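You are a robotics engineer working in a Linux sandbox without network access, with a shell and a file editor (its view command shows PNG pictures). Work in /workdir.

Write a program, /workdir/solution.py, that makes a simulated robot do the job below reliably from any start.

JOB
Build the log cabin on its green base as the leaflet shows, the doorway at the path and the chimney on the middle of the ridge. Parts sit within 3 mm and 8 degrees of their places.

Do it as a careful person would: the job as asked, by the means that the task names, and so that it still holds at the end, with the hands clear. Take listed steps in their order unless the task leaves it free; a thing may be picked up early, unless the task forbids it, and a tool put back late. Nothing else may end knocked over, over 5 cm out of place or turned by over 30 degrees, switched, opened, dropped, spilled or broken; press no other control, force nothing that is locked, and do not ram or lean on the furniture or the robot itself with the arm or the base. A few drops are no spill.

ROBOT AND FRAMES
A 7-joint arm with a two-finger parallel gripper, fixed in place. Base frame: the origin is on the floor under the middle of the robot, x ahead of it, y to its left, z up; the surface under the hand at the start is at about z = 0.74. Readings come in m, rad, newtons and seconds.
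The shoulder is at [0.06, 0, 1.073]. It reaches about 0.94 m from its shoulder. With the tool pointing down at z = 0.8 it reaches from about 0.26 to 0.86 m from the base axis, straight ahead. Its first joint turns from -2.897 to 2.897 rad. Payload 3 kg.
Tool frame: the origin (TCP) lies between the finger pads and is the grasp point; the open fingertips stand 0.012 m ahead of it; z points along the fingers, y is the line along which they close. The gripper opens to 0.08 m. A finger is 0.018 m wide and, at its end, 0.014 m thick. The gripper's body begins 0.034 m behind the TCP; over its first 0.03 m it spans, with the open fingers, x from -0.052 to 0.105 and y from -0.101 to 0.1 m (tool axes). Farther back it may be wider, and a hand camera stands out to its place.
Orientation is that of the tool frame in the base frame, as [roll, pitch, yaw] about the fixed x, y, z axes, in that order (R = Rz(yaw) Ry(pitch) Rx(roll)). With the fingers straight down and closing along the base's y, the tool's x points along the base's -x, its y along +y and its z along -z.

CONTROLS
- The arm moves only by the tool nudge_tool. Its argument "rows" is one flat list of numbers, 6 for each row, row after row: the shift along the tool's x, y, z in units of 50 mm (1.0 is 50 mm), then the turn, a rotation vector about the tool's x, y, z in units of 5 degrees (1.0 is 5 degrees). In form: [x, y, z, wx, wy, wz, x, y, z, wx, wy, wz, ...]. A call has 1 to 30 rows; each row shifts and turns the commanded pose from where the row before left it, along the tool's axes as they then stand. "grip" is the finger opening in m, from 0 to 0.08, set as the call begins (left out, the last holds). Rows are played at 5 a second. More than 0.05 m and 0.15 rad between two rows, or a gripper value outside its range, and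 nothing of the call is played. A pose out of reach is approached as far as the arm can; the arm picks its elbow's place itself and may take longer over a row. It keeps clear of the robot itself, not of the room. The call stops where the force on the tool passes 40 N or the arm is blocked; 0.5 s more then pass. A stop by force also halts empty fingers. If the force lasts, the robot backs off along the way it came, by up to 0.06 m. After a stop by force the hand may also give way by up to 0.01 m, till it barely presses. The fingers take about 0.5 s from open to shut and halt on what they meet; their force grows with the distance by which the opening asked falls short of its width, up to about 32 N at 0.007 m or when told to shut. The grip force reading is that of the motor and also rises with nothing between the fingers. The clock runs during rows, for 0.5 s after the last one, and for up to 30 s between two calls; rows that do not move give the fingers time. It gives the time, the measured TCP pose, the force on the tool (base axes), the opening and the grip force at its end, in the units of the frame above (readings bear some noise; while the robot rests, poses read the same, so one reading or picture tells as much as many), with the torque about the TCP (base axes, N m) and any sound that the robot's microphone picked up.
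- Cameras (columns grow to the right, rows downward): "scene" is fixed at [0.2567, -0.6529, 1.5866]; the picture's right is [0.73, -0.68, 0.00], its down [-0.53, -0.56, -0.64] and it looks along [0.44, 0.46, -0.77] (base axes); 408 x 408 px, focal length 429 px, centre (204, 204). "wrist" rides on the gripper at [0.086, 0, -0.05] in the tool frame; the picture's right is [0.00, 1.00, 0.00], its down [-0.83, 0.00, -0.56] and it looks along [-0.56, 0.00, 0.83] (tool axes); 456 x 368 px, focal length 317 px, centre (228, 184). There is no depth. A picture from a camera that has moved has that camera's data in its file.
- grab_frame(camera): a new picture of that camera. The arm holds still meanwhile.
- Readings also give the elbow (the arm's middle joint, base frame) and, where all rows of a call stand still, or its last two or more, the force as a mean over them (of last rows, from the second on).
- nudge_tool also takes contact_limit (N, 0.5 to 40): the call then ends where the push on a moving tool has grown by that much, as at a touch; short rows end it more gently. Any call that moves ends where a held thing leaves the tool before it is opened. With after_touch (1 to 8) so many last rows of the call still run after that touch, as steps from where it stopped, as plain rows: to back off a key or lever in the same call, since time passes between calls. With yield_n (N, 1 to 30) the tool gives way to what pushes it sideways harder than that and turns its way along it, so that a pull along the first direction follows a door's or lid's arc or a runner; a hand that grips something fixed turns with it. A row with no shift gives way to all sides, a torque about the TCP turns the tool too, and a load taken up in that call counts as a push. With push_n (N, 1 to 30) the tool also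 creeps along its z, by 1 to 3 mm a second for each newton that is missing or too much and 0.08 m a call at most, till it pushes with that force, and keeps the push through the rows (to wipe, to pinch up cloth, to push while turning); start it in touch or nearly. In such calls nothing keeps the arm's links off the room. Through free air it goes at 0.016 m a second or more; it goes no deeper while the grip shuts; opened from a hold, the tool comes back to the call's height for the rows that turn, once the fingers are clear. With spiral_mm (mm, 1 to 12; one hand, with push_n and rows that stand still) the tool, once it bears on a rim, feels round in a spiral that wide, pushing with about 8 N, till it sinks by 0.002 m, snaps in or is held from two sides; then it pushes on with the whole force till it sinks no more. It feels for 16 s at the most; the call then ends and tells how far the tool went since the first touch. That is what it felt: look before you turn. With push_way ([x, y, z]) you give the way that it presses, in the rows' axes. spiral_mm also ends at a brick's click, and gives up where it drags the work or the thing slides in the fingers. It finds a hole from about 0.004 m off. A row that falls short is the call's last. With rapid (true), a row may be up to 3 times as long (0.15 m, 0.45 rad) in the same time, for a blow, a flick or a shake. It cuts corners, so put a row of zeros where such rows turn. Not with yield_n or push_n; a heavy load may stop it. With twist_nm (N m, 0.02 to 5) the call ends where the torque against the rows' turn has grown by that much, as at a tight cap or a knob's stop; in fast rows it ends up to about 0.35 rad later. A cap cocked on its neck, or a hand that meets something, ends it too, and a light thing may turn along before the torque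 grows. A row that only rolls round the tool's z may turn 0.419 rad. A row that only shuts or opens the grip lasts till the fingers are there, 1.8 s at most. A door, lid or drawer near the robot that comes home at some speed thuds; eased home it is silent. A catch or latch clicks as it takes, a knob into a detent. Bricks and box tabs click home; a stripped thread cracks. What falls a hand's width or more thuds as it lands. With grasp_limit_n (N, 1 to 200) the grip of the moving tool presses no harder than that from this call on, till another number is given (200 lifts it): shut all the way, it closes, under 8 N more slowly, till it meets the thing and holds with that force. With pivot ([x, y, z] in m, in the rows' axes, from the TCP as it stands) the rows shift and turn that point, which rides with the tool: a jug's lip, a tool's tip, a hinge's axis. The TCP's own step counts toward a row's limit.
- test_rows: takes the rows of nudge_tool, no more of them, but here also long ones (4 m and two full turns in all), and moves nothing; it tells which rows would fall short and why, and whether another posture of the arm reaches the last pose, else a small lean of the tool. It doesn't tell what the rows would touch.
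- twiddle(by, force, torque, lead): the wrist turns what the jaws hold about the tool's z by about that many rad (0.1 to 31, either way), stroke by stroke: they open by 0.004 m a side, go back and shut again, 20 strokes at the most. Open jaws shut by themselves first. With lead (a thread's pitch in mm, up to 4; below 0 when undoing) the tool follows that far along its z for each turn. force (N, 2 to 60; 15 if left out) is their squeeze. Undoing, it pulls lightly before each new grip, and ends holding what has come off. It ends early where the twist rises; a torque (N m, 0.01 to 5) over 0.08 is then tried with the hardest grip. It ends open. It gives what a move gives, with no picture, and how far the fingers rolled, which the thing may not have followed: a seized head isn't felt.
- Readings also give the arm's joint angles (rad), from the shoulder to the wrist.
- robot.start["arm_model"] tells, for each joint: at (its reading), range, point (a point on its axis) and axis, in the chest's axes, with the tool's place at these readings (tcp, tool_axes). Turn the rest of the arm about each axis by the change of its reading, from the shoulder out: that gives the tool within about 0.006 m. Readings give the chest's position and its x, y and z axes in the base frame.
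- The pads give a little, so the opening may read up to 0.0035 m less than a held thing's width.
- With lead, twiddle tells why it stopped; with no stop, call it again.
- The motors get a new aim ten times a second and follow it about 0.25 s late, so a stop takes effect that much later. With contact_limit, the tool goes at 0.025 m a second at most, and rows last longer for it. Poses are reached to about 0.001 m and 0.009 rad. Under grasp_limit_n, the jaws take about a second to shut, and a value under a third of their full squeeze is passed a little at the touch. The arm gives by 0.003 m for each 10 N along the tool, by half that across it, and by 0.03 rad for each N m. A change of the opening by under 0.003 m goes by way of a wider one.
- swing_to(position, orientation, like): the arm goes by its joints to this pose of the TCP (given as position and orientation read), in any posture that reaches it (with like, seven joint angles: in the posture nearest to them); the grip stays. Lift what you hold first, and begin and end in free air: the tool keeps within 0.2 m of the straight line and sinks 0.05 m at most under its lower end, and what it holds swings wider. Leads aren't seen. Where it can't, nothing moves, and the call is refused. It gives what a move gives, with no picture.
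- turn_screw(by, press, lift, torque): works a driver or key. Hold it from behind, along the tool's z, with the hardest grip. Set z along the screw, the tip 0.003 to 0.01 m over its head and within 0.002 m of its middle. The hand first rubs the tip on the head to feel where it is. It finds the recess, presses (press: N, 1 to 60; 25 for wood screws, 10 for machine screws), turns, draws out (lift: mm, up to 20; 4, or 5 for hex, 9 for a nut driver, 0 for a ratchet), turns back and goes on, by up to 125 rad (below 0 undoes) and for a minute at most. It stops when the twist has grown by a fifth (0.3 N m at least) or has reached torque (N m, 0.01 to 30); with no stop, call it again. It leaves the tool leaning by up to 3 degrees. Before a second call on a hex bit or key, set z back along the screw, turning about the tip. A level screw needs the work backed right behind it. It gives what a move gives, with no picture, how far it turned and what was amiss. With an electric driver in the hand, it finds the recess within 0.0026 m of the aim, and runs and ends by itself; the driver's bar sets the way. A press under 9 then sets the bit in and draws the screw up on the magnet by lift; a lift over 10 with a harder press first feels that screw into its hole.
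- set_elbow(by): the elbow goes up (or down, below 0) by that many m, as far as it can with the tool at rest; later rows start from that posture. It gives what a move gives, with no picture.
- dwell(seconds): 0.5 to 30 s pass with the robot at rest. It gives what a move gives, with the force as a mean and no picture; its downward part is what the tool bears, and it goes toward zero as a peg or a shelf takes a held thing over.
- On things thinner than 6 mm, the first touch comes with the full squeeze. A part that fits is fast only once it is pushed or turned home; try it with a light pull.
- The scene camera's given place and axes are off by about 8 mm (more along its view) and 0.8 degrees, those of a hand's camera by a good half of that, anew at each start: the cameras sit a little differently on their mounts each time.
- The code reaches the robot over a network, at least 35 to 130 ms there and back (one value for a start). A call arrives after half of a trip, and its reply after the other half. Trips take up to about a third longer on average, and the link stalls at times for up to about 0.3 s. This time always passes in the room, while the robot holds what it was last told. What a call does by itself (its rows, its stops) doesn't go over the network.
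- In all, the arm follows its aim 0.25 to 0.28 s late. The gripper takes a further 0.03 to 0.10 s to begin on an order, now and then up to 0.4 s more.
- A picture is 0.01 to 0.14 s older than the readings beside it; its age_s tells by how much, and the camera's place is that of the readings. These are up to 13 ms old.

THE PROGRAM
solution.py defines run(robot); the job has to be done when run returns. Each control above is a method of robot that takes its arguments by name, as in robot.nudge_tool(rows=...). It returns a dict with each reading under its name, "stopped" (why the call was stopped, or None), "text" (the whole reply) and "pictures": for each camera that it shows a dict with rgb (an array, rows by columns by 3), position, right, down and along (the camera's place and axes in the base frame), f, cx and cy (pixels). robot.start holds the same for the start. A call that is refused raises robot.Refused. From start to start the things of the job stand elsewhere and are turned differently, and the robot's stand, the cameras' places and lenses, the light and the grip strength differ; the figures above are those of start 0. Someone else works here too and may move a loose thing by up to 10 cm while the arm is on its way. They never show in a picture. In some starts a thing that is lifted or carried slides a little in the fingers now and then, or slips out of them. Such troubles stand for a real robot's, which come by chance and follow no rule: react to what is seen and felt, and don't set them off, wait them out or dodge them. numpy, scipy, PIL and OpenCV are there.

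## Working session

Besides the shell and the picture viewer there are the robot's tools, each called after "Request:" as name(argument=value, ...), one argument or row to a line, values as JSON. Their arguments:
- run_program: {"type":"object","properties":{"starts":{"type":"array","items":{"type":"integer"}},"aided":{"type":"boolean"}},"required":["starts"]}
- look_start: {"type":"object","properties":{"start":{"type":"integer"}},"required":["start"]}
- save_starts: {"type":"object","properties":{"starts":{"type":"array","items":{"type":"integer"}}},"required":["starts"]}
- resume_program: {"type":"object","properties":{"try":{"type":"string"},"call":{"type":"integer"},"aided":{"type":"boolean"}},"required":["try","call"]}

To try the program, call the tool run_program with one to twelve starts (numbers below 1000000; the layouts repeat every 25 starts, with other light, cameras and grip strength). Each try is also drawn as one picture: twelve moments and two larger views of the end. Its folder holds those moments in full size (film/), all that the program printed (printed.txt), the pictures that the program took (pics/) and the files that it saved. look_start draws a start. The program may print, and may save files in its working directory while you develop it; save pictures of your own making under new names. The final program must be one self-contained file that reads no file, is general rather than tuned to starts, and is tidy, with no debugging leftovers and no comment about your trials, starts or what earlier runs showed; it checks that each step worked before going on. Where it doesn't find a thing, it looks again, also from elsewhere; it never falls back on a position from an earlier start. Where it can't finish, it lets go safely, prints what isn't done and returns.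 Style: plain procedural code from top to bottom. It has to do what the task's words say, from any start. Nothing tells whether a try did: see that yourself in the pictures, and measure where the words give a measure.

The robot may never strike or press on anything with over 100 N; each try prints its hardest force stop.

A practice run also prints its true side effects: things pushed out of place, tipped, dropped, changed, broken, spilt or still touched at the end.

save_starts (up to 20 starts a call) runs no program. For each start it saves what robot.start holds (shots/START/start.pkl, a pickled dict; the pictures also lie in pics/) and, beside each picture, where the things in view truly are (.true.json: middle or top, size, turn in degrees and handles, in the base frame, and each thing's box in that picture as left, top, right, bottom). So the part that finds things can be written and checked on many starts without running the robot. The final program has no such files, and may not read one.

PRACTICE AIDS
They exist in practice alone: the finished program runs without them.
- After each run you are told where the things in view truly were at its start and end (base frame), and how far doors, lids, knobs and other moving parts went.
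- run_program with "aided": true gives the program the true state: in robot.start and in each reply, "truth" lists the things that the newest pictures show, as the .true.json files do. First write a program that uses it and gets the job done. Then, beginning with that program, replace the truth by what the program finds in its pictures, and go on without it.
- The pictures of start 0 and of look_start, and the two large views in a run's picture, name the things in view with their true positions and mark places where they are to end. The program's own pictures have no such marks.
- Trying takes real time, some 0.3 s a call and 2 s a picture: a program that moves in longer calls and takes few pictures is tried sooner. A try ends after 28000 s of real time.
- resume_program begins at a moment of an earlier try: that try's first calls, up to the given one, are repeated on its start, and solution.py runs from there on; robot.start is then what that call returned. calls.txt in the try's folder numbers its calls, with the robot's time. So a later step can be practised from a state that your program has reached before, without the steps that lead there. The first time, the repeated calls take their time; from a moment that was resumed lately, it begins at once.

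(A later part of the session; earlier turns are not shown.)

```bash
cd /workdir && cat src/30_see.py src/40_base.py
```

```text
# ---------------------------------------------------------------- pictures

def chroma(rgb):
    """Red over green, green over blue and brightness, all as logarithms."""
    logs = cv2.GaussianBlur(np.log(rgb.astype(np.float32) + 4), (0, 0), 0.8)
    return logs[..., 0] - logs[..., 1], logs[..., 1] - logs[..., 2], logs.mean(2)


def colour_cast(pictures):
    """The tint of the grey things in these pictures."""
    red, yellow, light = np.hstack([np.reshape(chroma(rgb), (3, -1))[:, ::7] for rgb in pictures])
    tints = np.c_[red, yellow][(light > 3.8) & (light < 5.3)]
    cast = np.array([0.0, 0.06])
    for radius in (0.2, 0.12, 0.06):
        near = tints[np.linalg.norm(tints - cast, axis=1) < radius]
        if len(near):
            cast = np.median(near, axis=0)
    return cast


def colour_maps(rgb, cast):
    """For each colour of the kit, how well each pixel matches it (0 to 1)."""
    red, yellow, light = chroma(rgb)
    vivid = np.interp(light, (2.3, 2.9, 3.5, 4.0, 4.6, 5.05, 5.4), (0.6, 0.85, 1.1, 1.05, 0.9, 0.66, 0.42))
    faded = np.interp(light, (5.0, 5.55), (1, 0.3))
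    red, yellow = (red - cast[0] * faded) / vivid, (yellow - cast[1] * faded) / vivid
    hue = np.arctan2(yellow, red) / DEG
    strength = np.hypot(red, yellow)
    lawn = ramp(strength, 0.25, 0.42) * ramp(hue, 92, 101) * ramp(hue, 128, 120)
    grey = ramp(strength, 0.24, 0.14)
    maps = {"wood": ramp(red, 0.33, 0.5) * np.maximum(ramp(hue, 20, 30) * ramp(red, 0.95, 0.8), ramp(light, 3.3, 2.9)),
            "red": ramp(red, 0.45, 0.8) * ramp(hue, 32, 24),
            "green": ramp(-red, 0.25, 0.5) * ramp(abs(hue), 118, 128),
            "board": ramp(red, 0.1, 0.16) * ramp(red, 0.4, 0.32) * ramp(yellow, 0.42, 0.34),
            "lawn": lawn, "path": 1 - lawn, "grey": grey, "paper": grey}
    return {name: image.astype(np.float32) for name, image in maps.items()}


def make_view(picture, cast):
    camera = shift(*picture["position"])
    axes = np.c_[picture["right"], picture["down"], picture["along"]]
    camera[:3, :3] = Rotation.from_matrix(axes).as_matrix()
    rgb = np.asarray(picture["rgb"])
    return {"rgb": rgb, "smooth": cv2.GaussianBlur(rgb.astype(np.float32), (0, 0), 0.6),
            "maps": colour_maps(rgb, cast), "nominal": camera, "camera": camera, "f": picture["f"],
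            "centre": np.array([picture["cx"], picture["cy"]]) - 0.5, "fingers": []}


def snap(world):
    """A picture of the hand camera, with the camera's true place."""
    view = make_view(world["robot"].grab_frame(camera="wrist")["pictures"]["wrist"], world["cast"])
    view["camera"] = view["nominal"] @ world["mount"]
    view["tool"] = world["tool"]
    view["fingers"] = [(finger_solids(world["reading"]["gripper_width"]), world["tool"])]
    return view


def project(view, points):
    local = apply(inverse(view["camera"]), points)
    return local[:, :2] / np.maximum(local[:, 2:], MM) * view["f"] + view["centre"]


def unproject(view, pixels, height):
    """The points at this height that the pixels show."""
    rays = np.c_[(pixels - view["centre"]) / view["f"], np.ones(len(pixels))] @ view["camera"][:3, :3].T
    eye = view["camera"][:3, 3]
    return eye + rays * (height - eye[2]) / np.minimum(rays[:, 2:], -0.01)


def pick_pixels(image, pixels):
    """Image values at a table (rows by columns by 2) of pixels."""
    return cv2.remap(image, pixels.astype(np.float32), None, cv2.INTER_LINEAR, borderMode=cv2.BORDER_REPLICATE)


def in_sight(view, points, hiders=()):
    """Which points are in the picture and not behind the fingers or the hiders (solids, pose)."""
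    pixels = project(view, points)
    seen = (pixels > 3).all(1) & (pixels < np.array(view["rgb"].shape[1::-1]) - 4).all(1)
    for solids, pose in view["fingers"] + list(hiders):
        back = inverse(pose)
        seen[seen] = first_hit(solids, apply(back, view["camera"][:3, 3]), apply(back, points[seen])) > 0.997
    return seen


def unexplained(view, hiders):
    """A mask of the pixels that show none of the hiders."""
    mask = np.ones(view["rgb"].shape[:2], np.uint8)
    for solids, pose in hiders:
        for solid in solids:
            pixels = np.clip(project(view, apply(pose, solid["corners"])), -30000, 30000)
            cv2.fillConvexPoly(mask, cv2.convexHull(np.round(pixels).astype(np.int32)), 0)
    return cv2.erode(mask, np.ones((5, 5)))


def viewpoint(world, target, distance, yaw, tilt):
    """The free tool pose nearest to one from which the camera looks at the target as asked."""
    lens = world["lens"]
    slant = np.arccos(lens[2, 2])
    choices = grid(np.arange(-180, 180, 15) * DEG, np.arange(4, 62, 6) * DEG, (1, 1.25, 1.6, 2.2))
    costs = abs(choices[:, 0]) / (30 * DEG) + abs(choices[:, 1] - tilt) / (15 * DEG) + 4 * choices[:, 2]
    for swing, lean, farther in choices[np.argsort(costs)]:
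        pose = turn(z=yaw + swing) @ turn(y=slant - lean) @ DOWN
        pose = shift(*target - apply(pose @ lens, (0, 0, distance * farther))) @ pose
        if reachable(world, pose) and hand_clearance(world, pose, WIDE_OPEN) > 25 * MM:
            return pose
    return None


def look(world, target, distance, yaw, tilt):
    """A picture of the target, looking along yaw and tilted from straight down."""
    pose = viewpoint(world, target, distance, yaw, tilt)
    if pose is not None:
        travel(world, pose, grip=WIDE_OPEN)
    return snap(world)


# ---------------------------------------------------------------- fitting outlines

def outline(shape, pose, view, hiders=()):
    """The shape's edge samples that the view shows: indices, pixels, normals, and which are on its rim."""
    points, tangents, normals_a, normals_b = shape["samples"].transpose(1, 0, 2)
    eye = apply(inverse(pose), view["camera"][:3, 3])
    facing_a, facing_b = (((eye - points) * normals).sum(1) > 0 for normals in (normals_a, normals_b))
    crease = facing_a & facing_b & ((normals_a * normals_b).sum(1) < 0.6)
    outward = normals_a + normals_b
    index = np.nonzero((facing_a != facing_b) | crease)[0]
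    index = index[first_hit(shape["solids"], eye, points[index] + 0.1 * MM * outward[index]) > 0.995]
    index = index[in_sight(view, apply(pose, points[index]), hiders)]
    pixels = project(view, apply(pose, points[index]))
    along = project(view, apply(pose, points[index] + 0.1 * MM * tangents[index])) - pixels
    away = project(view, apply(pose, points[index] + 0.1 * MM * outward[index])) - pixels
    normals = along[:, ::-1] * (1, -1) / (np.linalg.norm(along, axis=1)[:, None] + 1e-12)
    normals *= np.where((normals * away).sum(1) < 0, -1, 1)[:, None]
    sideways = normals @ (inverse(pose) @ view["camera"])[:3, :2].T
    beyond = points[index] + sideways * np.linalg.norm(points[index] - eye, axis=1)[:, None] * 1.2 / view["f"]
    rim = np.zeros(len(index), bool)
    for colour in set(shape["colours"][index]):
        own = shape["colours"][index] == colour
        rim[own] = np.isinf(first_hit([s for s in shape["solids"] if s["colour"] == colour], eye, beyond[own]))
    return index, pixels, normals, rim


def find_edges(shape, pose, view, reach, hiders=()):
    """For each sample of the outline, the likeliest edge in the picture within reach (pixels)."""
    index, pixels, normals, rim = outline(shape, pose, view, hiders)
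    if reach > 4:
        index, pixels, normals, rim = index[rim], pixels[rim], normals[rim], rim[rim]
    if len(index) == 0:
        return None
    offsets = np.arange(-reach - 2.5, reach + 2.6, 0.5)
    lines = pixels[:, None] + normals[:, None] * offsets[:, None]
    beside = normals[:, None, ::-1] * (1, -1)
    shade = sum(pick_pixels(view["smooth"], lines + k * beside) for k in (-1, 0, 1)) / 3
    match = np.zeros(lines.shape[:2])
    for colour in set(shape["colours"][index]):
        own = shape["colours"][index] == colour
        match[own] = pick_pixels(view["maps"][colour], lines[own])
    jump = np.linalg.norm(shade[:, 5:-3] - shade[:, 3:-5], axis=2)
    before, here, after = jump[:, :-2], jump[:, 1:-1], jump[:, 2:]
    contrast = here / (shade[:, 5:-5].mean(2) + 25)
    inside = np.maximum(match[:, 2:-8], match[:, :-10])
    beyond = np.minimum(match[:, 8:-2], match[:, 10:]) * np.where(shape["colours"][index] == "grey", 0.6, 1)[:, None]
    leaving = np.clip(inside - beyond, 0, 1) * rim[:, None]
    trust = ramp(contrast, 0.015, 0.08) * (0.05 + 0.25 * inside + leaving) * ((here >= before) & (here > after))
    offsets = offsets[5:-5]
    best = np.arange(len(index)), np.argmax(trust * np.sqrt(here) * np.exp(-(offsets / reach) ** 2), 1)
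    bend = np.minimum(before - 2 * here + after, -1e-6)[best]
    found = offsets[best[1]] + np.clip(0.25 * (before - after)[best] / bend, -0.25, 0.25)
    return {"points": shape["samples"][index, 0], "pixels": pixels + normals * found[:, None],
            "normals": normals, "trust": np.minimum(trust[best], 1), "offsets": found, "rim": rim,
            "inside": inside[:, len(offsets) // 2], "contrast": contrast[best], "index": index}


def edge_errors(edges, pose, view):
    """Pixel errors of the edges, and their slopes for steps of the thing and of the camera."""
    relative = inverse(view["camera"]) @ pose
    local = apply(relative, edges["points"])
    flat = local[:, :2] / local[:, 2:]
    errors = ((flat * view["f"] + view["centre"] - edges["pixels"]) * edges["normals"]).sum(1)
    pull = np.c_[edges["normals"], -(flat * edges["normals"]).sum(1)] * view["f"] / local[:, 2:]
    own = pull @ relative[:3, :3]
    return errors, np.c_[own, np.cross(edges["points"], own)], -np.c_[pull, np.cross(local, pull)]


def leeway(x, y, z, about_x, about_y, about_z, axes=np.eye(4)):
    """Stiffness that holds a fit near its guess, given the play (mm, degrees) along these axes."""
    both = np.kron(np.eye(2), axes[:3, :3])
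    return both @ np.diag(np.r_[np.array([x, y, z]) * MM, np.array([about_x, about_y, about_z]) * DEG] ** -2.0) @ both.T


def fit(shape, guess, views, reaches, stiffness, hiders=()):
    """The pose near the guess that lays the shape's outline on the edges in the views."""
    pose = guess
    for reach in reaches:
        found = [(find_edges(shape, pose, view, reach, hiders), view) for view in views]
        for _ in range(3):
            matrix, vector = stiffness.copy(), stiffness @ step_between(guess, pose)
            for edges, view in found:
                if edges:
                    errors, slopes, _ = edge_errors(edges, pose, view)
                    weights = edges["trust"] / (1 + (errors / (0.3 * reach)) ** 2) / reach ** 2
                    matrix += slopes.T @ (slopes * weights[:, None])
                    vector += slopes.T @ (errors * weights)
            pose = stepped(pose, -np.linalg.solve(matrix, vector))
    return pose


def fit_mount(world, views, reaches):
    """Fits the base's pose and the camera's seat on the hand to the views, both at once."""
    base = world["base"]
    for reach in reaches:
        found = [(find_edges(SHAPES["base"], base["pose"], view, reach), view) for view in views]
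        for _ in range(4):
            level = shift(*base["pose"][:3, 3]) @ turn(z=heading(base["pose"][:3, 0]))
            matrix = np.zeros((12, 12))
            matrix[:6, :6], matrix[6:, 6:] = leeway(50, 50, 50, 0.01, 0.01, 20), leeway(2, 2, 2, 0.3, 0.3, 0.3)
            vector = matrix @ np.r_[step_between(level, base["pose"]), step_between(np.eye(4), world["mount"])]
            for edges, view in found:
                if edges:
                    errors, *slopes = edge_errors(edges, base["pose"], view)
                    slopes = np.hstack(slopes)
                    weights = edges["trust"] / (1 + (errors / (0.25 * reach)) ** 2)
                    matrix += slopes.T @ (slopes * weights[:, None])
                    vector += slopes.T @ (errors * weights)
            step = -np.linalg.solve(matrix, vector)
            base["pose"], world["mount"] = stepped(base["pose"], step[:6]), stepped(world["mount"], step[6:])
            for view in views:
                view["camera"] = view["nominal"] @ world["mount"]


def agreement(shape, pose, views, hiders=()):
    """How well (0 to 1) the shape's rim lies on edges of its colour, each of its sides counting alike."""
    marks, weights = np.zeros(6), np.full(6, 1e-6)
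    for view in views:
        edges = find_edges(shape, pose, view, 2, hiders)
        if edges:
            sides = edges["normals"] @ (inverse(pose) @ view["camera"])[:3, :2].T
            shares = np.maximum(np.c_[sides, -sides], 0) ** 4 * edges["rim"][:, None]
            marks += ramp(edges["trust"], 0.1, 0.6) * np.exp(-(edges["offsets"] / 1.3) ** 2) @ shares
            weights += shares.sum(0)
    counts = np.sqrt(weights)
    return (marks / weights) @ counts / max(counts.sum(), 8)
# ---------------------------------------------------------------- the base and the leaflet

def spot_base(view, height):
    """The two rough poses of the base that fit its lawn in the view, the one with the path in place first."""
    lawn = cv2.morphologyEx((view["maps"]["lawn"] > 0.5).astype(np.uint8), cv2.MORPH_OPEN, np.ones((3, 3)))
    contours = cv2.findContours(lawn, cv2.RETR_EXTERNAL, cv2.CHAIN_APPROX_NONE)[0]
    for contour in sorted(contours, key=cv2.contourArea, reverse=True)[:3]:
        points = unproject(view, contour[:, 0].astype(float), height)
        (x, y), sides, angle = cv2.minAreaRect((points[:, :2] / MM).astype(np.float32))
        if 235 < max(sides) < 330 and 140 < min(sides) < 225:
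            yaw = angle * DEG + (np.pi / 2 if sides[1] > sides[0] else 0)
            poses = [shift(x * MM, y * MM, height) @ turn(z=yaw + flip) @ shift(15 * MM) for flip in (0, np.pi)]
            path = grid(np.arange(-135, -90, 5), (-8, 0, 8), (0,)) * MM
            return sorted(poses, key=lambda pose: pick_pixels(lawn, project(view, apply(pose, path))[None]).mean())
    return []


def move_base(world, pose):
    """Notes a new pose of the base, with all that stands on it."""
    change = pose @ inverse(world["base"]["pose"])
    for thing in [world["base"]] + world["built"]:
        thing["pose"] = change @ thing["pose"]


def fit_base(world, views, reaches):
    move_base(world, fit(SHAPES["base"], world["base"]["pose"], views, reaches,
                         leeway(30, 30, 0.001, 0.0001, 0.0001, 10), hulls(world["built"] + world["loose"])))


def base_misfit(world, view):
    """The share of the lawn in the view that is not where the base's noted pose puts it."""
    lawn = SHAPES["base"]["hull"][:1], world["base"]["pose"]
    rest = SHAPES["base"]["solids"][1:], world["base"]["pose"]
    free = unexplained(view, view["fingers"] + hulls([world["leaflet"]] + world["loose"]))
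    covered = (unexplained(view, [lawn]) == 1) | (unexplained(view, [rest] + hulls(world["built"])) == 0)
    on, off = (cv2.erode(mask.astype(np.uint8) & free, np.ones((13, 13))) for mask in (~covered, covered))
    green = view["maps"]["lawn"] > 0.3
    return ((on & ~green).sum() + (off & green).sum()) / (on.sum() + (off & green).sum() + 1000)


def new_world(robot):
    start = robot.start
    tool = tool_pose(start)
    picture = start["pictures"]["wrist"]
    cast = colour_cast([picture["rgb"]])
    return {"robot": robot, "reading": start, "tool": tool, "aim": tool, "table": 0.74,
            "shoulder": np.add(start["chest position"], start["arm_model"]["point"][1]),
            "cast": cast, "lens": inverse(tool) @ make_view(picture, cast)["camera"], "mount": np.eye(4),
            "base": make_thing("base", None), "leaflet": make_thing("leaflet", None), "boards": [], "loose": [], "built": [], "held": None}


def fit_leaflet(world, views, ahead, sideways):
    """Finds the leaflet's pose as the one whose rim has bright paper inside it."""
    shape, pose = SHAPES["leaflet"], world["leaflet"]["pose"]
    for span in (1, 0.15):
        steps = span * grid(np.arange(-ahead, ahead + 1, 3) * MM, np.arange(-sideways, sideways + 1, 4) * MM,
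                            np.arange(-12, 13) * DEG)
        cos, sin = np.cos(steps[:, 2:]), np.sin(steps[:, 2:])
        scores = np.zeros(len(steps))
        for view in views:
            index, _, normals, rim = outline(shape, pose, view, [(SHAPES["base"]["hull"], world["base"]["pose"])])
            if rim.any():
                (x, y, z), normals = shape["samples"][index[rim][::2], 0].T, normals[rim][::2]
                points = np.stack([steps[:, :1] + cos * x - sin * y, steps[:, 1:2] + sin * x + cos * y, 0 * cos + z], -1)
                pixels = project(view, apply(pose, points.reshape(-1, 3))).reshape(len(steps), -1, 2)
                light = np.log(view["smooth"].min(2) + 10)
                inner = np.minimum(*[pick_pixels(light, pixels - k * normals) for k in (2, 4)])
                outer = np.maximum(*[pick_pixels(light, pixels + k * normals) for k in (2, 6)])
                scores += ramp(inner - outer, 0.02, 0.2).sum(1)
        x, y, yaw = steps[np.argmax(scores)]
        pose = pose @ shift(x, y) @ turn(z=yaw)
    world["leaflet"]["pose"] = pose
```

```bash
cd /workdir && cat src/50_find.py src/55_survey.py
```

```text
# ---------------------------------------------------------------- finding the loose parts

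CELL = 2 * MM
PLAN_X = np.arange(-0.56, 0.19, CELL)
PLAN_Y = np.arange(-0.62, 0.56, CELL)
PLAN_SIZE = len(PLAN_X), len(PLAN_Y)


def ground(world, points):
    """Height of the table, board or lawn under each point."""
    heights = np.full(len(points), world["table"])
    for thing in world["boards"] + [world["base"]]:
        local = apply(inverse(thing["pose"]), points) * (1, 1, 0) - (0, 0, MM)
        heights[outside(thing["shape"]["hull"][0], local) < 0] = thing["pose"][2, 3]
    return heights


def make_plan(world, views, height):
    """A plan of the table at a height over the ground: its points, and where and how well each view shows them."""
    points = apply(world["leaflet"]["pose"], grid(PLAN_X, PLAN_Y, (0,)))
    points[:, 2] = ground(world, points) + height
    hiders = hulls([world["leaflet"], world["base"]] + world["built"])
    layers = []
    for view in views:
        rays = view["camera"][:3, 3] - points
        weight = in_sight(view, points - rays * height / rays[:, 2:], hiders) * (rays[:, 2] / np.linalg.norm(rays, axis=1)) ** 6
        layers.append((project(view, points).reshape(*PLAN_SIZE, 2), weight.reshape(PLAN_SIZE)))
    return {"points": points.reshape(*PLAN_SIZE, 3), "layers": layers}


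def plan_map(plan, images):
    """The images, one for each of the plan's views, merged into one seen from above."""
    total = sum(pick_pixels(image, pixels) * weight for image, (pixels, weight) in zip(images, plan["layers"]))
    return (total / (sum(weight for _, weight in plan["layers"]) + 1e-4)).astype(np.float32)


def missing(world, kind):
    """How many parts of this kind are neither built in nor found."""
    return sum(step == kind for step, _ in STEPS) - sum(thing["kind"] == kind for thing in world["loose"] + world["built"])


def find_boards(world, views):
    plan = make_plan(world, views, BOARD * MM)
    brown = plan_map(plan, [view["maps"]["board"] for view in views]) > 0.6
    brown = cv2.morphologyEx(brown.astype(np.uint8), cv2.MORPH_OPEN, np.ones((5, 5)))
    brown[:, abs(PLAN_Y) > 0.54] = 0
    count, labels = cv2.connectedComponents(cv2.dilate(brown, np.ones((21, 21))))
    for label in range(1, count):
        points = plan["points"][(labels == label) & (brown > 0)]
        (x, y), (length, width), angle = cv2.minAreaRect((points[:, :2] / MM).astype(np.float32))
        if min(length, width) > 150:
            slab = [box(-length / 2, length / 2, -width / 2, width / 2, -BOARD, 0, "board")]
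            pose = shift(x * MM, y * MM, world["table"] + BOARD * MM) @ turn(z=angle * DEG)
            world["boards"].append({"kind": "board", "shape": make_shape(slab, slab, ()), "pose": pose})


def resting(world, shape, pose):
    """The pose in which the shape comes to rest, tilted where it lies across an edge."""
    points = apply(pose, shape["samples"][:, 0])
    arms = points - pose[:3, 3]
    rise, about_x, about_y = linprog((1, 0, 0), np.c_[-np.ones(len(arms)), -arms[:, 1], arms[:, 0]],
                                     points[:, 2] - ground(world, points), bounds=[(-1, 1), (-0.3, 0.3), (-0.3, 0.3)]).x
    return shift(*pose[:3, 3] + (0, 0, rise)) @ turn(about_x, about_y) @ shift(*-pose[:3, 3]) @ pose


def footprint(shape, turning):
    """A pattern that answers to the shape, seen from above, with a free margin round it."""
    half = int(shape["radius"] / CELL) + 6
    inside = np.zeros((2 * half + 1, 2 * half + 1), np.uint8)
    corners = cv2.convexHull(np.round(8 * (apply(turning, shape["corners"])[:, 1::-1] / CELL + half)).astype(np.int32))
    cv2.fillConvexPoly(inside, corners, 1, shift=3)
    near, far = (cv2.dilate(inside, cv2.getStructuringElement(cv2.MORPH_ELLIPSE, (k, k))) for k in (3, 11))
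    return (inside / inside.sum() - 0.6 * (far - near) / (far - near).sum()).astype(np.float32)


def candidates(world, plan, image, shape):
    """Places and yaws where the plan's image looks like the shape, the best first."""
    yaws = np.arange(0, np.pi, 5 * MM / shape["radius"])
    answers = np.array([cv2.filter2D(image, -1, footprint(shape, turn(z=yaw)), borderType=cv2.BORDER_CONSTANT)
                        for yaw in yaws])
    best = answers.max(0)
    rows, columns = np.nonzero((best == cv2.dilate(best, np.ones((7, 7)))) & (best > 0.25))
    for k in np.argsort(-best[rows, columns]):
        yaw = yaws[np.argmax(answers[:, rows[k], columns[k]])]
        yield plan["points"][rows[k], columns[k]], yaw + heading(world["leaflet"]["pose"][:3, 0])


def best_fit(world, kind, guesses, views, reaches, ignore=None):
    """The part of this kind that fits the views best, starting from each of the guesses."""
    shape, place = SHAPES[kind], guesses[0][:3, 3]
    views = [view for view in views if in_sight(view, apply(guesses[0], shape["corners"])).mean() > 0.2]
    hiders = hulls([thing for thing in [world["base"]] + world["loose"] + world["built"] if thing is not ignore
                    and np.linalg.norm(thing["pose"][:3, 3] - place) < shape["radius"] + thing["shape"]["radius"] + 0.05])
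    poses = [fit(shape, guess, views, reaches, leeway(20, 20, 2.5, 2, 2, 15, inverse(guess)), hiders) for guess in guesses]
    scores = [agreement(shape, pose, views, hiders) for pose in poses]
    return dict(make_thing(kind, poses[np.argmax(scores)]), score=max(scores), scores=np.array(scores))


def find_coloured(world, views, plan, kind):
    """Adds the missing parts of this kind that the views show."""
    shape = SHAPES[kind]
    image = plan_map(plan, [view["maps"][shape["colours"][0]] * unexplained(view, hulls(world["loose"])) for view in views])
    misses = 0
    for place, yaw in candidates(world, plan, image, shape):
        if missing(world, kind) == 0 or misses > 5:
            break
        if all(outside(solid, apply(inverse(pose), place[None])) > 7 * MM for solids, pose in hulls(world["loose"]) for solid in solids):
            guesses = [resting(world, shape, shift(*place) @ turn(z=yaw) @ lie) for lie in LIES[kind]]
            part = best_fit(world, kind, guesses, views, (14, 9, 6, 4, 2))
            if part["score"] > 0.5:
                world["loose"].append(part)
            else:
                misses += 1
                print("   miss", kind, part["pose"][:3, 3], part["scores"])


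def light_slopes(view):
    """How the brightness changes to the right and downward."""
    light = np.log(view["smooth"].mean(2) + 15)
    return np.dstack([cv2.Sobel(light, -1, 1, 0), cv2.Sobel(light, -1, 0, 1)]) / 8


def grey_edges(world, view):
    """Sharp edges of grey surfaces that belong to no known thing."""
    mask = unexplained(view, hulls(world["loose"] + world["built"] + [world["leaflet"]]))
    for thing in world["boards"] + [world["base"]]:
        off = unexplained(view, hulls([thing]))
        mask &= off | cv2.erode(1 - off, np.ones((17, 17)))
    light = np.log(view["smooth"].mean(2) + 15)
    fine = abs(cv2.GaussianBlur(light, (0, 0), 0.8) - cv2.GaussianBlur(light, (0, 0), 2.5))
    return ramp(fine, 0.015, 0.08) * cv2.erode(view["maps"]["grey"] * mask, np.ones((3, 3)))


def chimney_guesses(world, views, place):
    """The poses near the place in which the chimney's outline runs along the most edges."""
    shape = SHAPES["chimney"]
    views = [(view, light_slopes(view)) for view in views if in_sight(view, place[None])[0]]
    steps = grid(np.arange(-24, 25, 1.5), np.arange(-24, 25, 1.5), (0,)) * MM
    found = []
    for lie, last in zip(LIES["chimney"], (180, 180, 360, 360)):
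        rise = ground(world, place[None])[0] - apply(lie, shape["corners"])[:, 2].min()
        for yaw in np.arange(0, last, 12) * DEG:
            pose = shift(*place[:2], rise) @ turn(z=yaw) @ lie
            marks = [np.zeros((len(steps), 20))]
            for view, slopes in views:
                _, pixels, normals, _ = outline(shape, pose, view)
                if len(pixels):
                    moves = project(view, pose[:3, 3] + steps) - project(view, pose[None, :3, 3])
                    slope = pick_pixels(slopes, pixels + moves[:, None])
                    across, along = (abs((slope * way).sum(2)) for way in (normals, normals[:, ::-1] * (1, -1)))
                    marks.append(np.sqrt(ramp(across - 1.5 * along, 0.005, 0.12)))
            scores = np.hstack(marks).mean(1)
            found.append((scores.max(), shift(*steps[np.argmax(scores)]) @ pose))
    found.sort(key=lambda entry: -entry[0])
    return [guess for _, pose in found[:5] for guess in (pose, resting(world, shape, pose))]


def find_chimney(world, views, plan):
    """Adds the chimney, which is as grey as the table, if the views show it."""
    image = plan_map(plan, [grey_edges(world, view) for view in views])
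    image = cv2.GaussianBlur(image, (0, 0), 9)
    xx, xy, yy = (cv2.Sobel(image, -1, 2 - k, k) * 20 for k in range(3))
    spots = -(xx + yy) / 2 - np.hypot((xx - yy) / 2, xy)
    rows, columns = np.nonzero((spots == cv2.dilate(spots, np.ones((15, 15)))) & (spots > 0.005))
    for k in np.argsort(-spots[rows, columns])[:6]:
        guesses = chimney_guesses(world, views, plan["points"][rows[k], columns[k]])
        part = best_fit(world, "chimney", guesses, views, (4, 3, 2))
        print("   chim", round(spots[rows[k], columns[k]], 3), part["pose"][:3, 3] / MM, part["score"])
        if part["score"] > 0.72:
            world["loose"].append(part)
            return
def find_parts(world, views):
    """Adds the missing parts that the views show."""
    plan = make_plan(world, views, 10 * MM)
    for kind in ("roof panel", "gable", "side log", "end log", "door log"):
        if missing(world, kind):
            find_coloured(world, views, plan, kind)
    if missing(world, "chimney"):
        find_chimney(world, views, plan)


def all_found(world):
    return not any(missing(world, kind) for kind in LIES)


def survey(world, yaw, distance):
    """Pictures of the whole table."""
    bench = world["leaflet"]["pose"]
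    places = ((-0.1, 0.14), (-0.1, 0.38), (-0.24, 0.28), (-0.4, 0.38), (-0.4, 0.14), (-0.4, -0.14),
              (-0.4, -0.42), (-0.24, -0.34), (-0.1, -0.42), (-0.1, -0.14))
    return [look(world, apply(bench, (x, y, 0)), distance, heading(bench[:3, 0]) + yaw, 14 * DEG) for x, y in places]


def search(world, place):
    """Looks for the missing parts, first round the place, then all over the table."""
    place = np.r_[place[:2], world["table"]]
    views = []
    for yaw, distance in ((0, 0.32), (70, 0.36), (-70, 0.36), (160, 0.4)):
        if len(views) > 1 and all_found(world):
            return
        views.append(look(world, place, distance, heading(place) + yaw * DEG, 12 * DEG))
        if len(views) > 1:
            recheck(world, views)
            find_parts(world, views)
    for yaw, distance in ((0, 0.36), (90, 0.3)):
        if not all_found(world):
            views = survey(world, yaw * DEG, distance)
            recheck(world, views)
            find_parts(world, views)


def recheck(world, views):
    """Forgets the loose parts that are no longer where the views should show them."""
    for part in list(world["loose"]):
        hiders = hulls(thing for thing in [world["base"]] + world["loose"] + world["built"] if thing is not part)
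        corners = apply(part["pose"], part["shape"]["corners"])
        showing = [view for view in views if in_sight(view, corners, hiders).mean() > 0.7]
        if showing:
            fresh = best_fit(world, part["kind"], [part["pose"]], showing, (4, 2), part)
            if fresh["score"] < 0.35:
                print("   gone", part["kind"], part["pose"][:3, 3], fresh["score"])
                forget(world, part)


def forget(world, part):
    world["loose"] = [thing for thing in world["loose"] if thing is not part]
```

```bash
cd /workdir && cat src/60_plan.py src/70_move.py src/80_run.py
```

```text
# ---------------------------------------------------------------- choosing grasps

HOVER = 50 * MM     # the hand takes its close look from this far back
PITCHES = (0, 10, -10, 20, -20, 30, -30, 40, -40, 45, -45, 50, -50)


def grasps(kind, frame, width, centres, depths, pitches=PITCHES, cost=0.0):
    """Tool poses on a part. The fingers close along the frame's y; the first centre and depth are the best."""
    found = []
    for centre, depth, pitch in product(centres, depths, pitches):
        pose = shift(*np.array(centre) * MM) @ frame @ turn(y=pitch * DEG) @ shift(z=depth * MM) @ DOWN
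        if apply(inverse(pose), SHAPES[kind]["corners"])[:, 2].min() > -29 * MM:
            found.append({"pose": pose, "width": width * MM,
                          "cost": cost + np.linalg.norm(np.subtract(centre, centres[0])) / 25
                          + abs(depth - depths[0]) / 4 + abs(pitch) / 15})
    return found


def along(*offsets, z=0):
    return [(x, 0, z) for x in offsets]


UPRIGHT, BY_ENDS = np.eye(4), turn(z=np.pi / 2)
GRASPS = {
    "side log": grasps("side log", UPRIGHT, 14, along(-15, 0, -30, 15, -45, 30, 45, 52, 80), (7, 9.5, 12))
    + grasps("side log", ON_SIDE, 19, along(-15, 0, -30, 15, -45, 30, 45, 52), (8, 11, 14)),
    "end log": grasps("end log", UPRIGHT, 14, along(0, -10, 10, -20, 20, 35, 50), (7, 9.5, 12))
    + grasps("end log", ON_SIDE, 19, along(0, -10, 10, -20, 22), (8, 11, 14)),
    "door log": grasps("door log", BY_ENDS, 42, along(0), (8, 10.5, 13), PITCHES + (55, 60))
    + grasps("door log", UPRIGHT, 14, along(0, -12, 12), (7, 9.5, 12), cost=2)
    + grasps("door log", ON_SIDE, 19, along(-14, 14), (8, 11, 14), cost=2),
    "gable": grasps("gable", UPRIGHT, 14, along(0, z=2) + along(-20, 20, z=-6) + along(-40, 40, z=-12), (7, 12)),
    "roof panel": grasps("roof panel", UPRIGHT, 13, along(-26, -10, -45, 10, 30, 50, z=5), (7.5, 10, 12.5)),
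    "chimney": grasps("chimney", BY_ENDS, 27, along(0, z=14), (4, 7), PITCHES + (55, 60))
    + grasps("chimney", UPRIGHT, 30, along(0, z=14), (4, 7), PITCHES + (55, 60), cost=1),
}


def lean(pose):
    """Angle between the fingers and straight down."""
    return np.arccos(np.clip(-pose[2, 2], -1, 1))


def hand_fits(world, pose, opening, part):
    """Whether the hand can come to this pose and leave it again."""
    way = [pose @ shift(z=-back) for back in (0, HOVER / 2, HOVER)]
    return (lean(pose) < 58 * DEG and all(reachable(world, step) for step in way)
            and all(clearance(world, apply(step, finger_points(opening)), part) > 1.4 * MM
                    and clearance(world, apply(step, HAND_BODY), part) > 4 * MM for step in way))


def best_access(world, part, poses, grasp, gaps):
    """The easiest way to have the grasp on the part at one of the poses: cost, pose and opening."""
    options = [(np.inf, None, None)]
    for pose in (pose @ alike for pose in poses for alike in part["shape"]["alike"]):
        stretch, twist = arm_posture(world, pose @ grasp["pose"])
        cost = ramp(stretch, 0.67, 0.71) + ramp(abs(twist - 45 * DEG), 90 * DEG, 150 * DEG)
        for rank, gap in enumerate(gaps):
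            if cost + 0.5 * rank < options[-1][0] and hand_fits(world, pose @ grasp["pose"], grasp["width"] + gap, part):
                options.append((cost + 0.5 * rank, pose, grasp["width"] + gap))
    return options[-1]


def best_move(world, parts, goals, choices):
    """The easiest way to bring one of the parts to one of the goals with one of the grasps, or None."""
    best, least = None, np.inf
    for grasp in sorted(choices, key=lambda grasp: grasp["cost"]):
        if grasp["cost"] >= least:
            break
        for part in parts:
            taking, start, opening = best_access(world, part, [part["pose"]], grasp, (20 * MM, 12 * MM, 7 * MM))
            if grasp["cost"] + taking < least:
                leaving, goal, release = best_access(world, part, goals, grasp, (8 * MM,))
                if grasp["cost"] + taking + leaving < least:
                    least = grasp["cost"] + taking + leaving
                    best = {"part": part, "grasp": grasp, "start": start, "opening": opening,
                            "goal": goal, "release": release}
    return best


def free_spots(world, part):
    """Level places with room for the part and the hand, the best first."""
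    spots = apply(world["leaflet"]["pose"], grid(np.arange(-0.46, -0.14, 0.02), np.arange(-0.42, 0.38, 0.02), (0,)))
    spots[:, 2] = ground(world, spots)
    others = np.vstack([apply(thing["pose"], thing["shape"]["samples"][::9, 0])
                        for thing in [world["base"]] + world["loose"] if thing is not part])
    room = np.linalg.norm(spots[:, None, :2] - others[:, :2], axis=2).min(1) - part["shape"]["radius"]
    for angle in np.arange(12) * np.pi / 6:
        rim = spots + apply(turn(z=angle), (part["shape"]["radius"] + 10 * MM, 0, 0))
        room[ground(world, rim) != spots[:, 2]] -= 0.1
    costs = (-np.minimum(room, 0.1) + 0.05 * np.linalg.norm(spots - part["pose"][:3, 3], axis=1)
             + 0.3 * np.maximum(abs(np.linalg.norm(spots[:, :2], axis=1) - 0.58) - 0.08, 0))
    chosen = []
    for spot in spots[np.argsort(costs)]:
        if len(chosen) < 4 and all(np.linalg.norm(spot - other) > 0.08 for other in chosen):
            chosen.append(spot)
    return chosen


def poses_at(spot, shape, lie):
    """The shape resting on the spot in this lie, turned every way."""
    rise = -apply(lie, shape["corners"])[:, 2].min()
    return [shift(*spot + (0, 0, rise)) @ turn(z=heading(spot) + yaw * DEG) @ lie for yaw in range(0, 360, 30)]


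def plan_move(world, kind, goal):
    """The next move for a step: straight to the goal, or else to a free spot for a better grasp."""
    parts = [part for part in world["loose"] if part["kind"] == kind]
    steady = [grasp for grasp in GRASPS[kind] if lean(grasp["pose"]) < 21 * DEG]
    move = best_move(world, parts, [goal], steady)
    if move:
        return dict(move, final=True)
    for lie in (np.eye(4), turn(y=np.pi / 2), ON_SIDE):
        for part in parts:
            for spot in free_spots(world, part):
                move = best_move(world, [part], poses_at(spot, part["shape"], lie), GRASPS[kind])
                if move:
                    return dict(move, final=False)
    return None
# ---------------------------------------------------------------- moving a part

def upward(pose):
    """The steepest way up that runs along the finger pads."""
    way = np.array([0, 0, 1.0]) - pose[2, 1] * pose[:3, 1]
    return way / np.linalg.norm(way)


def other_lies(world, part):
    """The part's pose and the others that it could be mistaken for."""
    pose, shape = part["pose"], part["shape"]
    guesses = [pose, resting(world, shape, pose)]
    if part["kind"] == "chimney":
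        return guesses + [resting(world, shape, pose @ BY_ENDS)]
    level = shift(*pose[:3, 3]) @ turn(z=heading(pose[:3, 0]))
    return guesses + [level, resting(world, shape, pose @ ON_SIDE)]


def holding(world, move):
    return abs(world["reading"]["gripper_width"] + 1.5 * MM - move["grasp"]["width"]) < 3 * MM


def pick_up(world, move):
    """Takes a close look at the part and grips it. Gives its pose in the tool frame, or None."""
    part, grasp = move["part"], move["grasp"]["pose"]
    part["pose"] = move["start"]
    travel(world, part["pose"] @ grasp @ shift(z=-HOVER), grip=move["opening"])
    views = [snap(world)]
    part.update(best_fit(world, part["kind"], other_lies(world, part), views, (16, 10, 6, 4, 2), part))
    debug(world, "hover", views[0], part, move["start"])
    distance, angle = gap_between(move["start"], part["pose"])
    if part["score"] < 0.4:
        forget(world, part)
        return None
    if distance > 5 * MM or angle > 8 * DEG:
        return None
    ready = part["pose"] @ grasp @ shift(z=-22 * MM)
    play(world, straight(world["aim"], ready, 15 * MM) + [ready])
    steer(world, ready, finger_points(move["opening"]), 1.2 * MM)
    arrived = slide(world, ready[:3, 2] * 22 * MM, 3 * MM, contact_limit=5)
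    views.append(snap(world))
    before = part["pose"]
    part.update(best_fit(world, part["kind"], [part["pose"]], views, (6, 4, 2), part))
    debug(world, "down", views[1], part, before, agreement(part["shape"], part["pose"], views[1:]), step_between(part["pose"] @ grasp, world["tool"]) / U, arrived)
    if arrived and agreement(part["shape"], part["pose"], views[1:]) > 0.15:
        set_grip(world, 0)
        print("   width", world["reading"]["gripper_width"], world["reading"]["grip_force"], world["reading"]["wrist_force"])
        if holding(world, move):
            forget(world, part)
            return inverse(stepped(grasp, step_between(part["pose"] @ grasp, world["tool"]) * (1, 0, 1, 0, 1, 0)))
        set_grip(world, move["opening"])
    slide(world, -ready[:3, 2] * HOVER, 10 * MM)
    return None


def measure_hold(world, part, hold):
    """The pose of the held part in the tool frame, as a new picture shows it."""
    view = snap(world)
    guess = world["tool"] @ hold
    pose = fit(part["shape"], guess, [view], (20, 12, 7, 4, 2), leeway(2, 0.3, 1, 0.1, 1.5, 0.2, inverse(hold)))
    debug(world, "hold", view, dict(part, pose=pose, scores=agreement(part["shape"], pose, [view])), guess,
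          base_misfit(world, dict(view, fingers=view["fingers"] + [(part["shape"]["hull"], pose)])))
    return hold


def put_down(world, move, hold):
    """Carries the held part to its goal and seats it there. Tells whether that worked."""
    part, goal = move["part"], move["goal"]
    load = apply(hold, part["shape"]["samples"][::5, 0])
    up = upward(goal @ inverse(hold))
    slide(world, upward(world["aim"]) * 25 * MM, 8 * MM)
    measure_hold(world, part, hold)
    travel(world, shift(*up * 25 * MM) @ goal @ inverse(hold), load)
    if not holding(world, move):
        return False
    for x, y in ((0, 0), (0, 0), (1, 0), (-1, 0), (0, 1), (0, -1), (1, 1), (-1, -1), (1, -1), (-1, 1)):
        hold = measure_hold(world, part, hold)
        seat = goal @ shift(x * MM, y * MM) @ inverse(hold)
        ready = shift(*up * 7 * MM) @ seat
        play(world, straight(world["aim"], ready, 5 * MM) + [ready])
        steer(world, ready, load, 0.6 * MM)
        print("   ready", step_between(goal, world["tool"] @ hold) / U, world["reading"]["wrist_force"])
        slide(world, -up * 10 * MM, MM, contact_limit=4)
        print("   seat ", step_between(goal, world["tool"] @ hold) / U, world["reading"]["wrist_force"], world["reading"]["ft_torque"], (world["reading"]["stopped"] or "")[:60])
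        if not holding(world, move):
            return False
        if (world["tool"] - seat)[:3, 3] @ up < 1.8 * MM:
            break
        slide(world, up * 4 * MM, 4 * MM)
    part["pose"] = world["tool"] @ hold
    set_grip(world, move["release"])
    slide(world, -world["aim"][:3, 2] * HOVER, 10 * MM)
    view = snap(world)
    debug(world, "placed", view, best_fit(world, part["kind"], [goal], [view], (4, 3, 2)), goal)
    world["built" if move["final"] else "loose"].append(part)
    if move["final"]:
        view = view_base(world, 0, 0.27, 80, 28)
        pose = fit(SHAPES["base"], world["base"]["pose"], [view], (4, 3, 2), leeway(30, 30, 0.001, 0.0001, 0.0001, 10), hulls(world["built"] + world["loose"]))
        debug(world, "base", view, dict(world["base"], pose=pose), world["base"]["pose"], base_misfit(world, view))
    return True


def build_step(world, kind, goal):
    for _ in range(8):
        move = plan_move(world, kind, goal)
        if move is None:
            return False
        print(kind, "t", world["reading"]["clock"], "from", move["start"][:3, 3] / MM, "grasp", move["grasp"]["pose"][:3, 3] / MM, round(lean(move["grasp"]["pose"]) / DEG), move["opening"], move["final"])
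        hold = pick_up(world, move)
        if hold is not None and put_down(world, move, hold) and move["final"]:
            return True
        if missing(world, kind):
            search(world, world["tool"][:3, 3])
    return False
# ---------------------------------------------------------------- the job

def sight_base(world):
    """Finds the base roughly from high above. Gives the view that shows it, or None."""
    for yaw, distance in ((0, 0.38), (0, 0.5), (60, 0.5), (-60, 0.5)):
        last = world["base"]["pose"]
        view = look(world, last[:3, 3], distance, heading(world["leaflet"]["pose"][:3, 0]) + yaw * DEG, 18 * DEG)
        poses = spot_base(view, last[2, 3])
        if poses:
            move_base(world, min(poses, key=lambda pose: gap_between(pose, last)[1]) if world["built"] else poses[0])
            fit_base(world, [view], (10, 6, 3))
            return view
    return None


def view_base(world, ahead, distance, yaw, tilt):
    away = world["leaflet"]["pose"][:3, 0]
    return look(world, world["base"]["pose"][:3, 3] + ahead * away, distance, heading(away) + yaw * DEG, tilt * DEG)


def find_base(world):
    """Finds the base, and on it the camera's true seat on the hand. Tells whether that worked."""
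    picture = world["robot"].start["pictures"]["scene"]
    world["base"]["pose"] = spot_base(make_view(picture, colour_cast([picture["rgb"]])), world["table"] + LAWN * MM)[0]
    middle = world["base"]["pose"] @ shift(-15 * MM, 0, -LAWN * MM)
    world["leaflet"]["pose"] = middle @ turn(z=np.pi * (middle[:2, 0] @ middle[:2, 3] < 0)) @ shift(0.17)
    for _ in range(4):
        views = [sight_base(world)]
        fit_leaflet(world, views, 90, 0)
        for stance in ((0, 0.25, 80, 28), (-0.06, 0.15, 170, 22), (0.06, 0.15, 20, 46),
                       (0, 0.25, -80, 28), (-0.06, 0.15, 0, 10)):
            views.append(view_base(world, *stance))
            fit_mount(world, views, (16, 10, 6, 3, 2))
        print("cal", np.array([[base_misfit(world, view), agreement(SHAPES["base"], world["base"]["pose"], [view])] for view in views]).T.ravel())
        if all(base_misfit(world, view) < 0.03 for view in views):
            world["table"] = world["leaflet"]["pose"][2, 3] = world["base"]["pose"][2, 3] - LAWN * MM
            return views
        world["mount"] = np.eye(4)
        world["base"]["pose"][2, 3] = world["table"] + LAWN * MM


def run(robot):
    world = new_world(robot)
    base_views = find_base(world)
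    views = survey(world, 0, 0.36)
    fit_leaflet(world, base_views + views, 24, 100)
    find_boards(world, views)
    find_parts(world, views)
    if not all_found(world):
        search(world, world["base"]["pose"][:3, 3])
    print("found", len(world["loose"]), "mount", step_between(np.eye(4), world["mount"]) / U, world["base"]["pose"][:3, 3] / MM)
    for kind, place in STEPS:
        if not build_step(world, kind, world["base"]["pose"] @ place):
            print("Not done:", kind)
            break
    finish(world)
```

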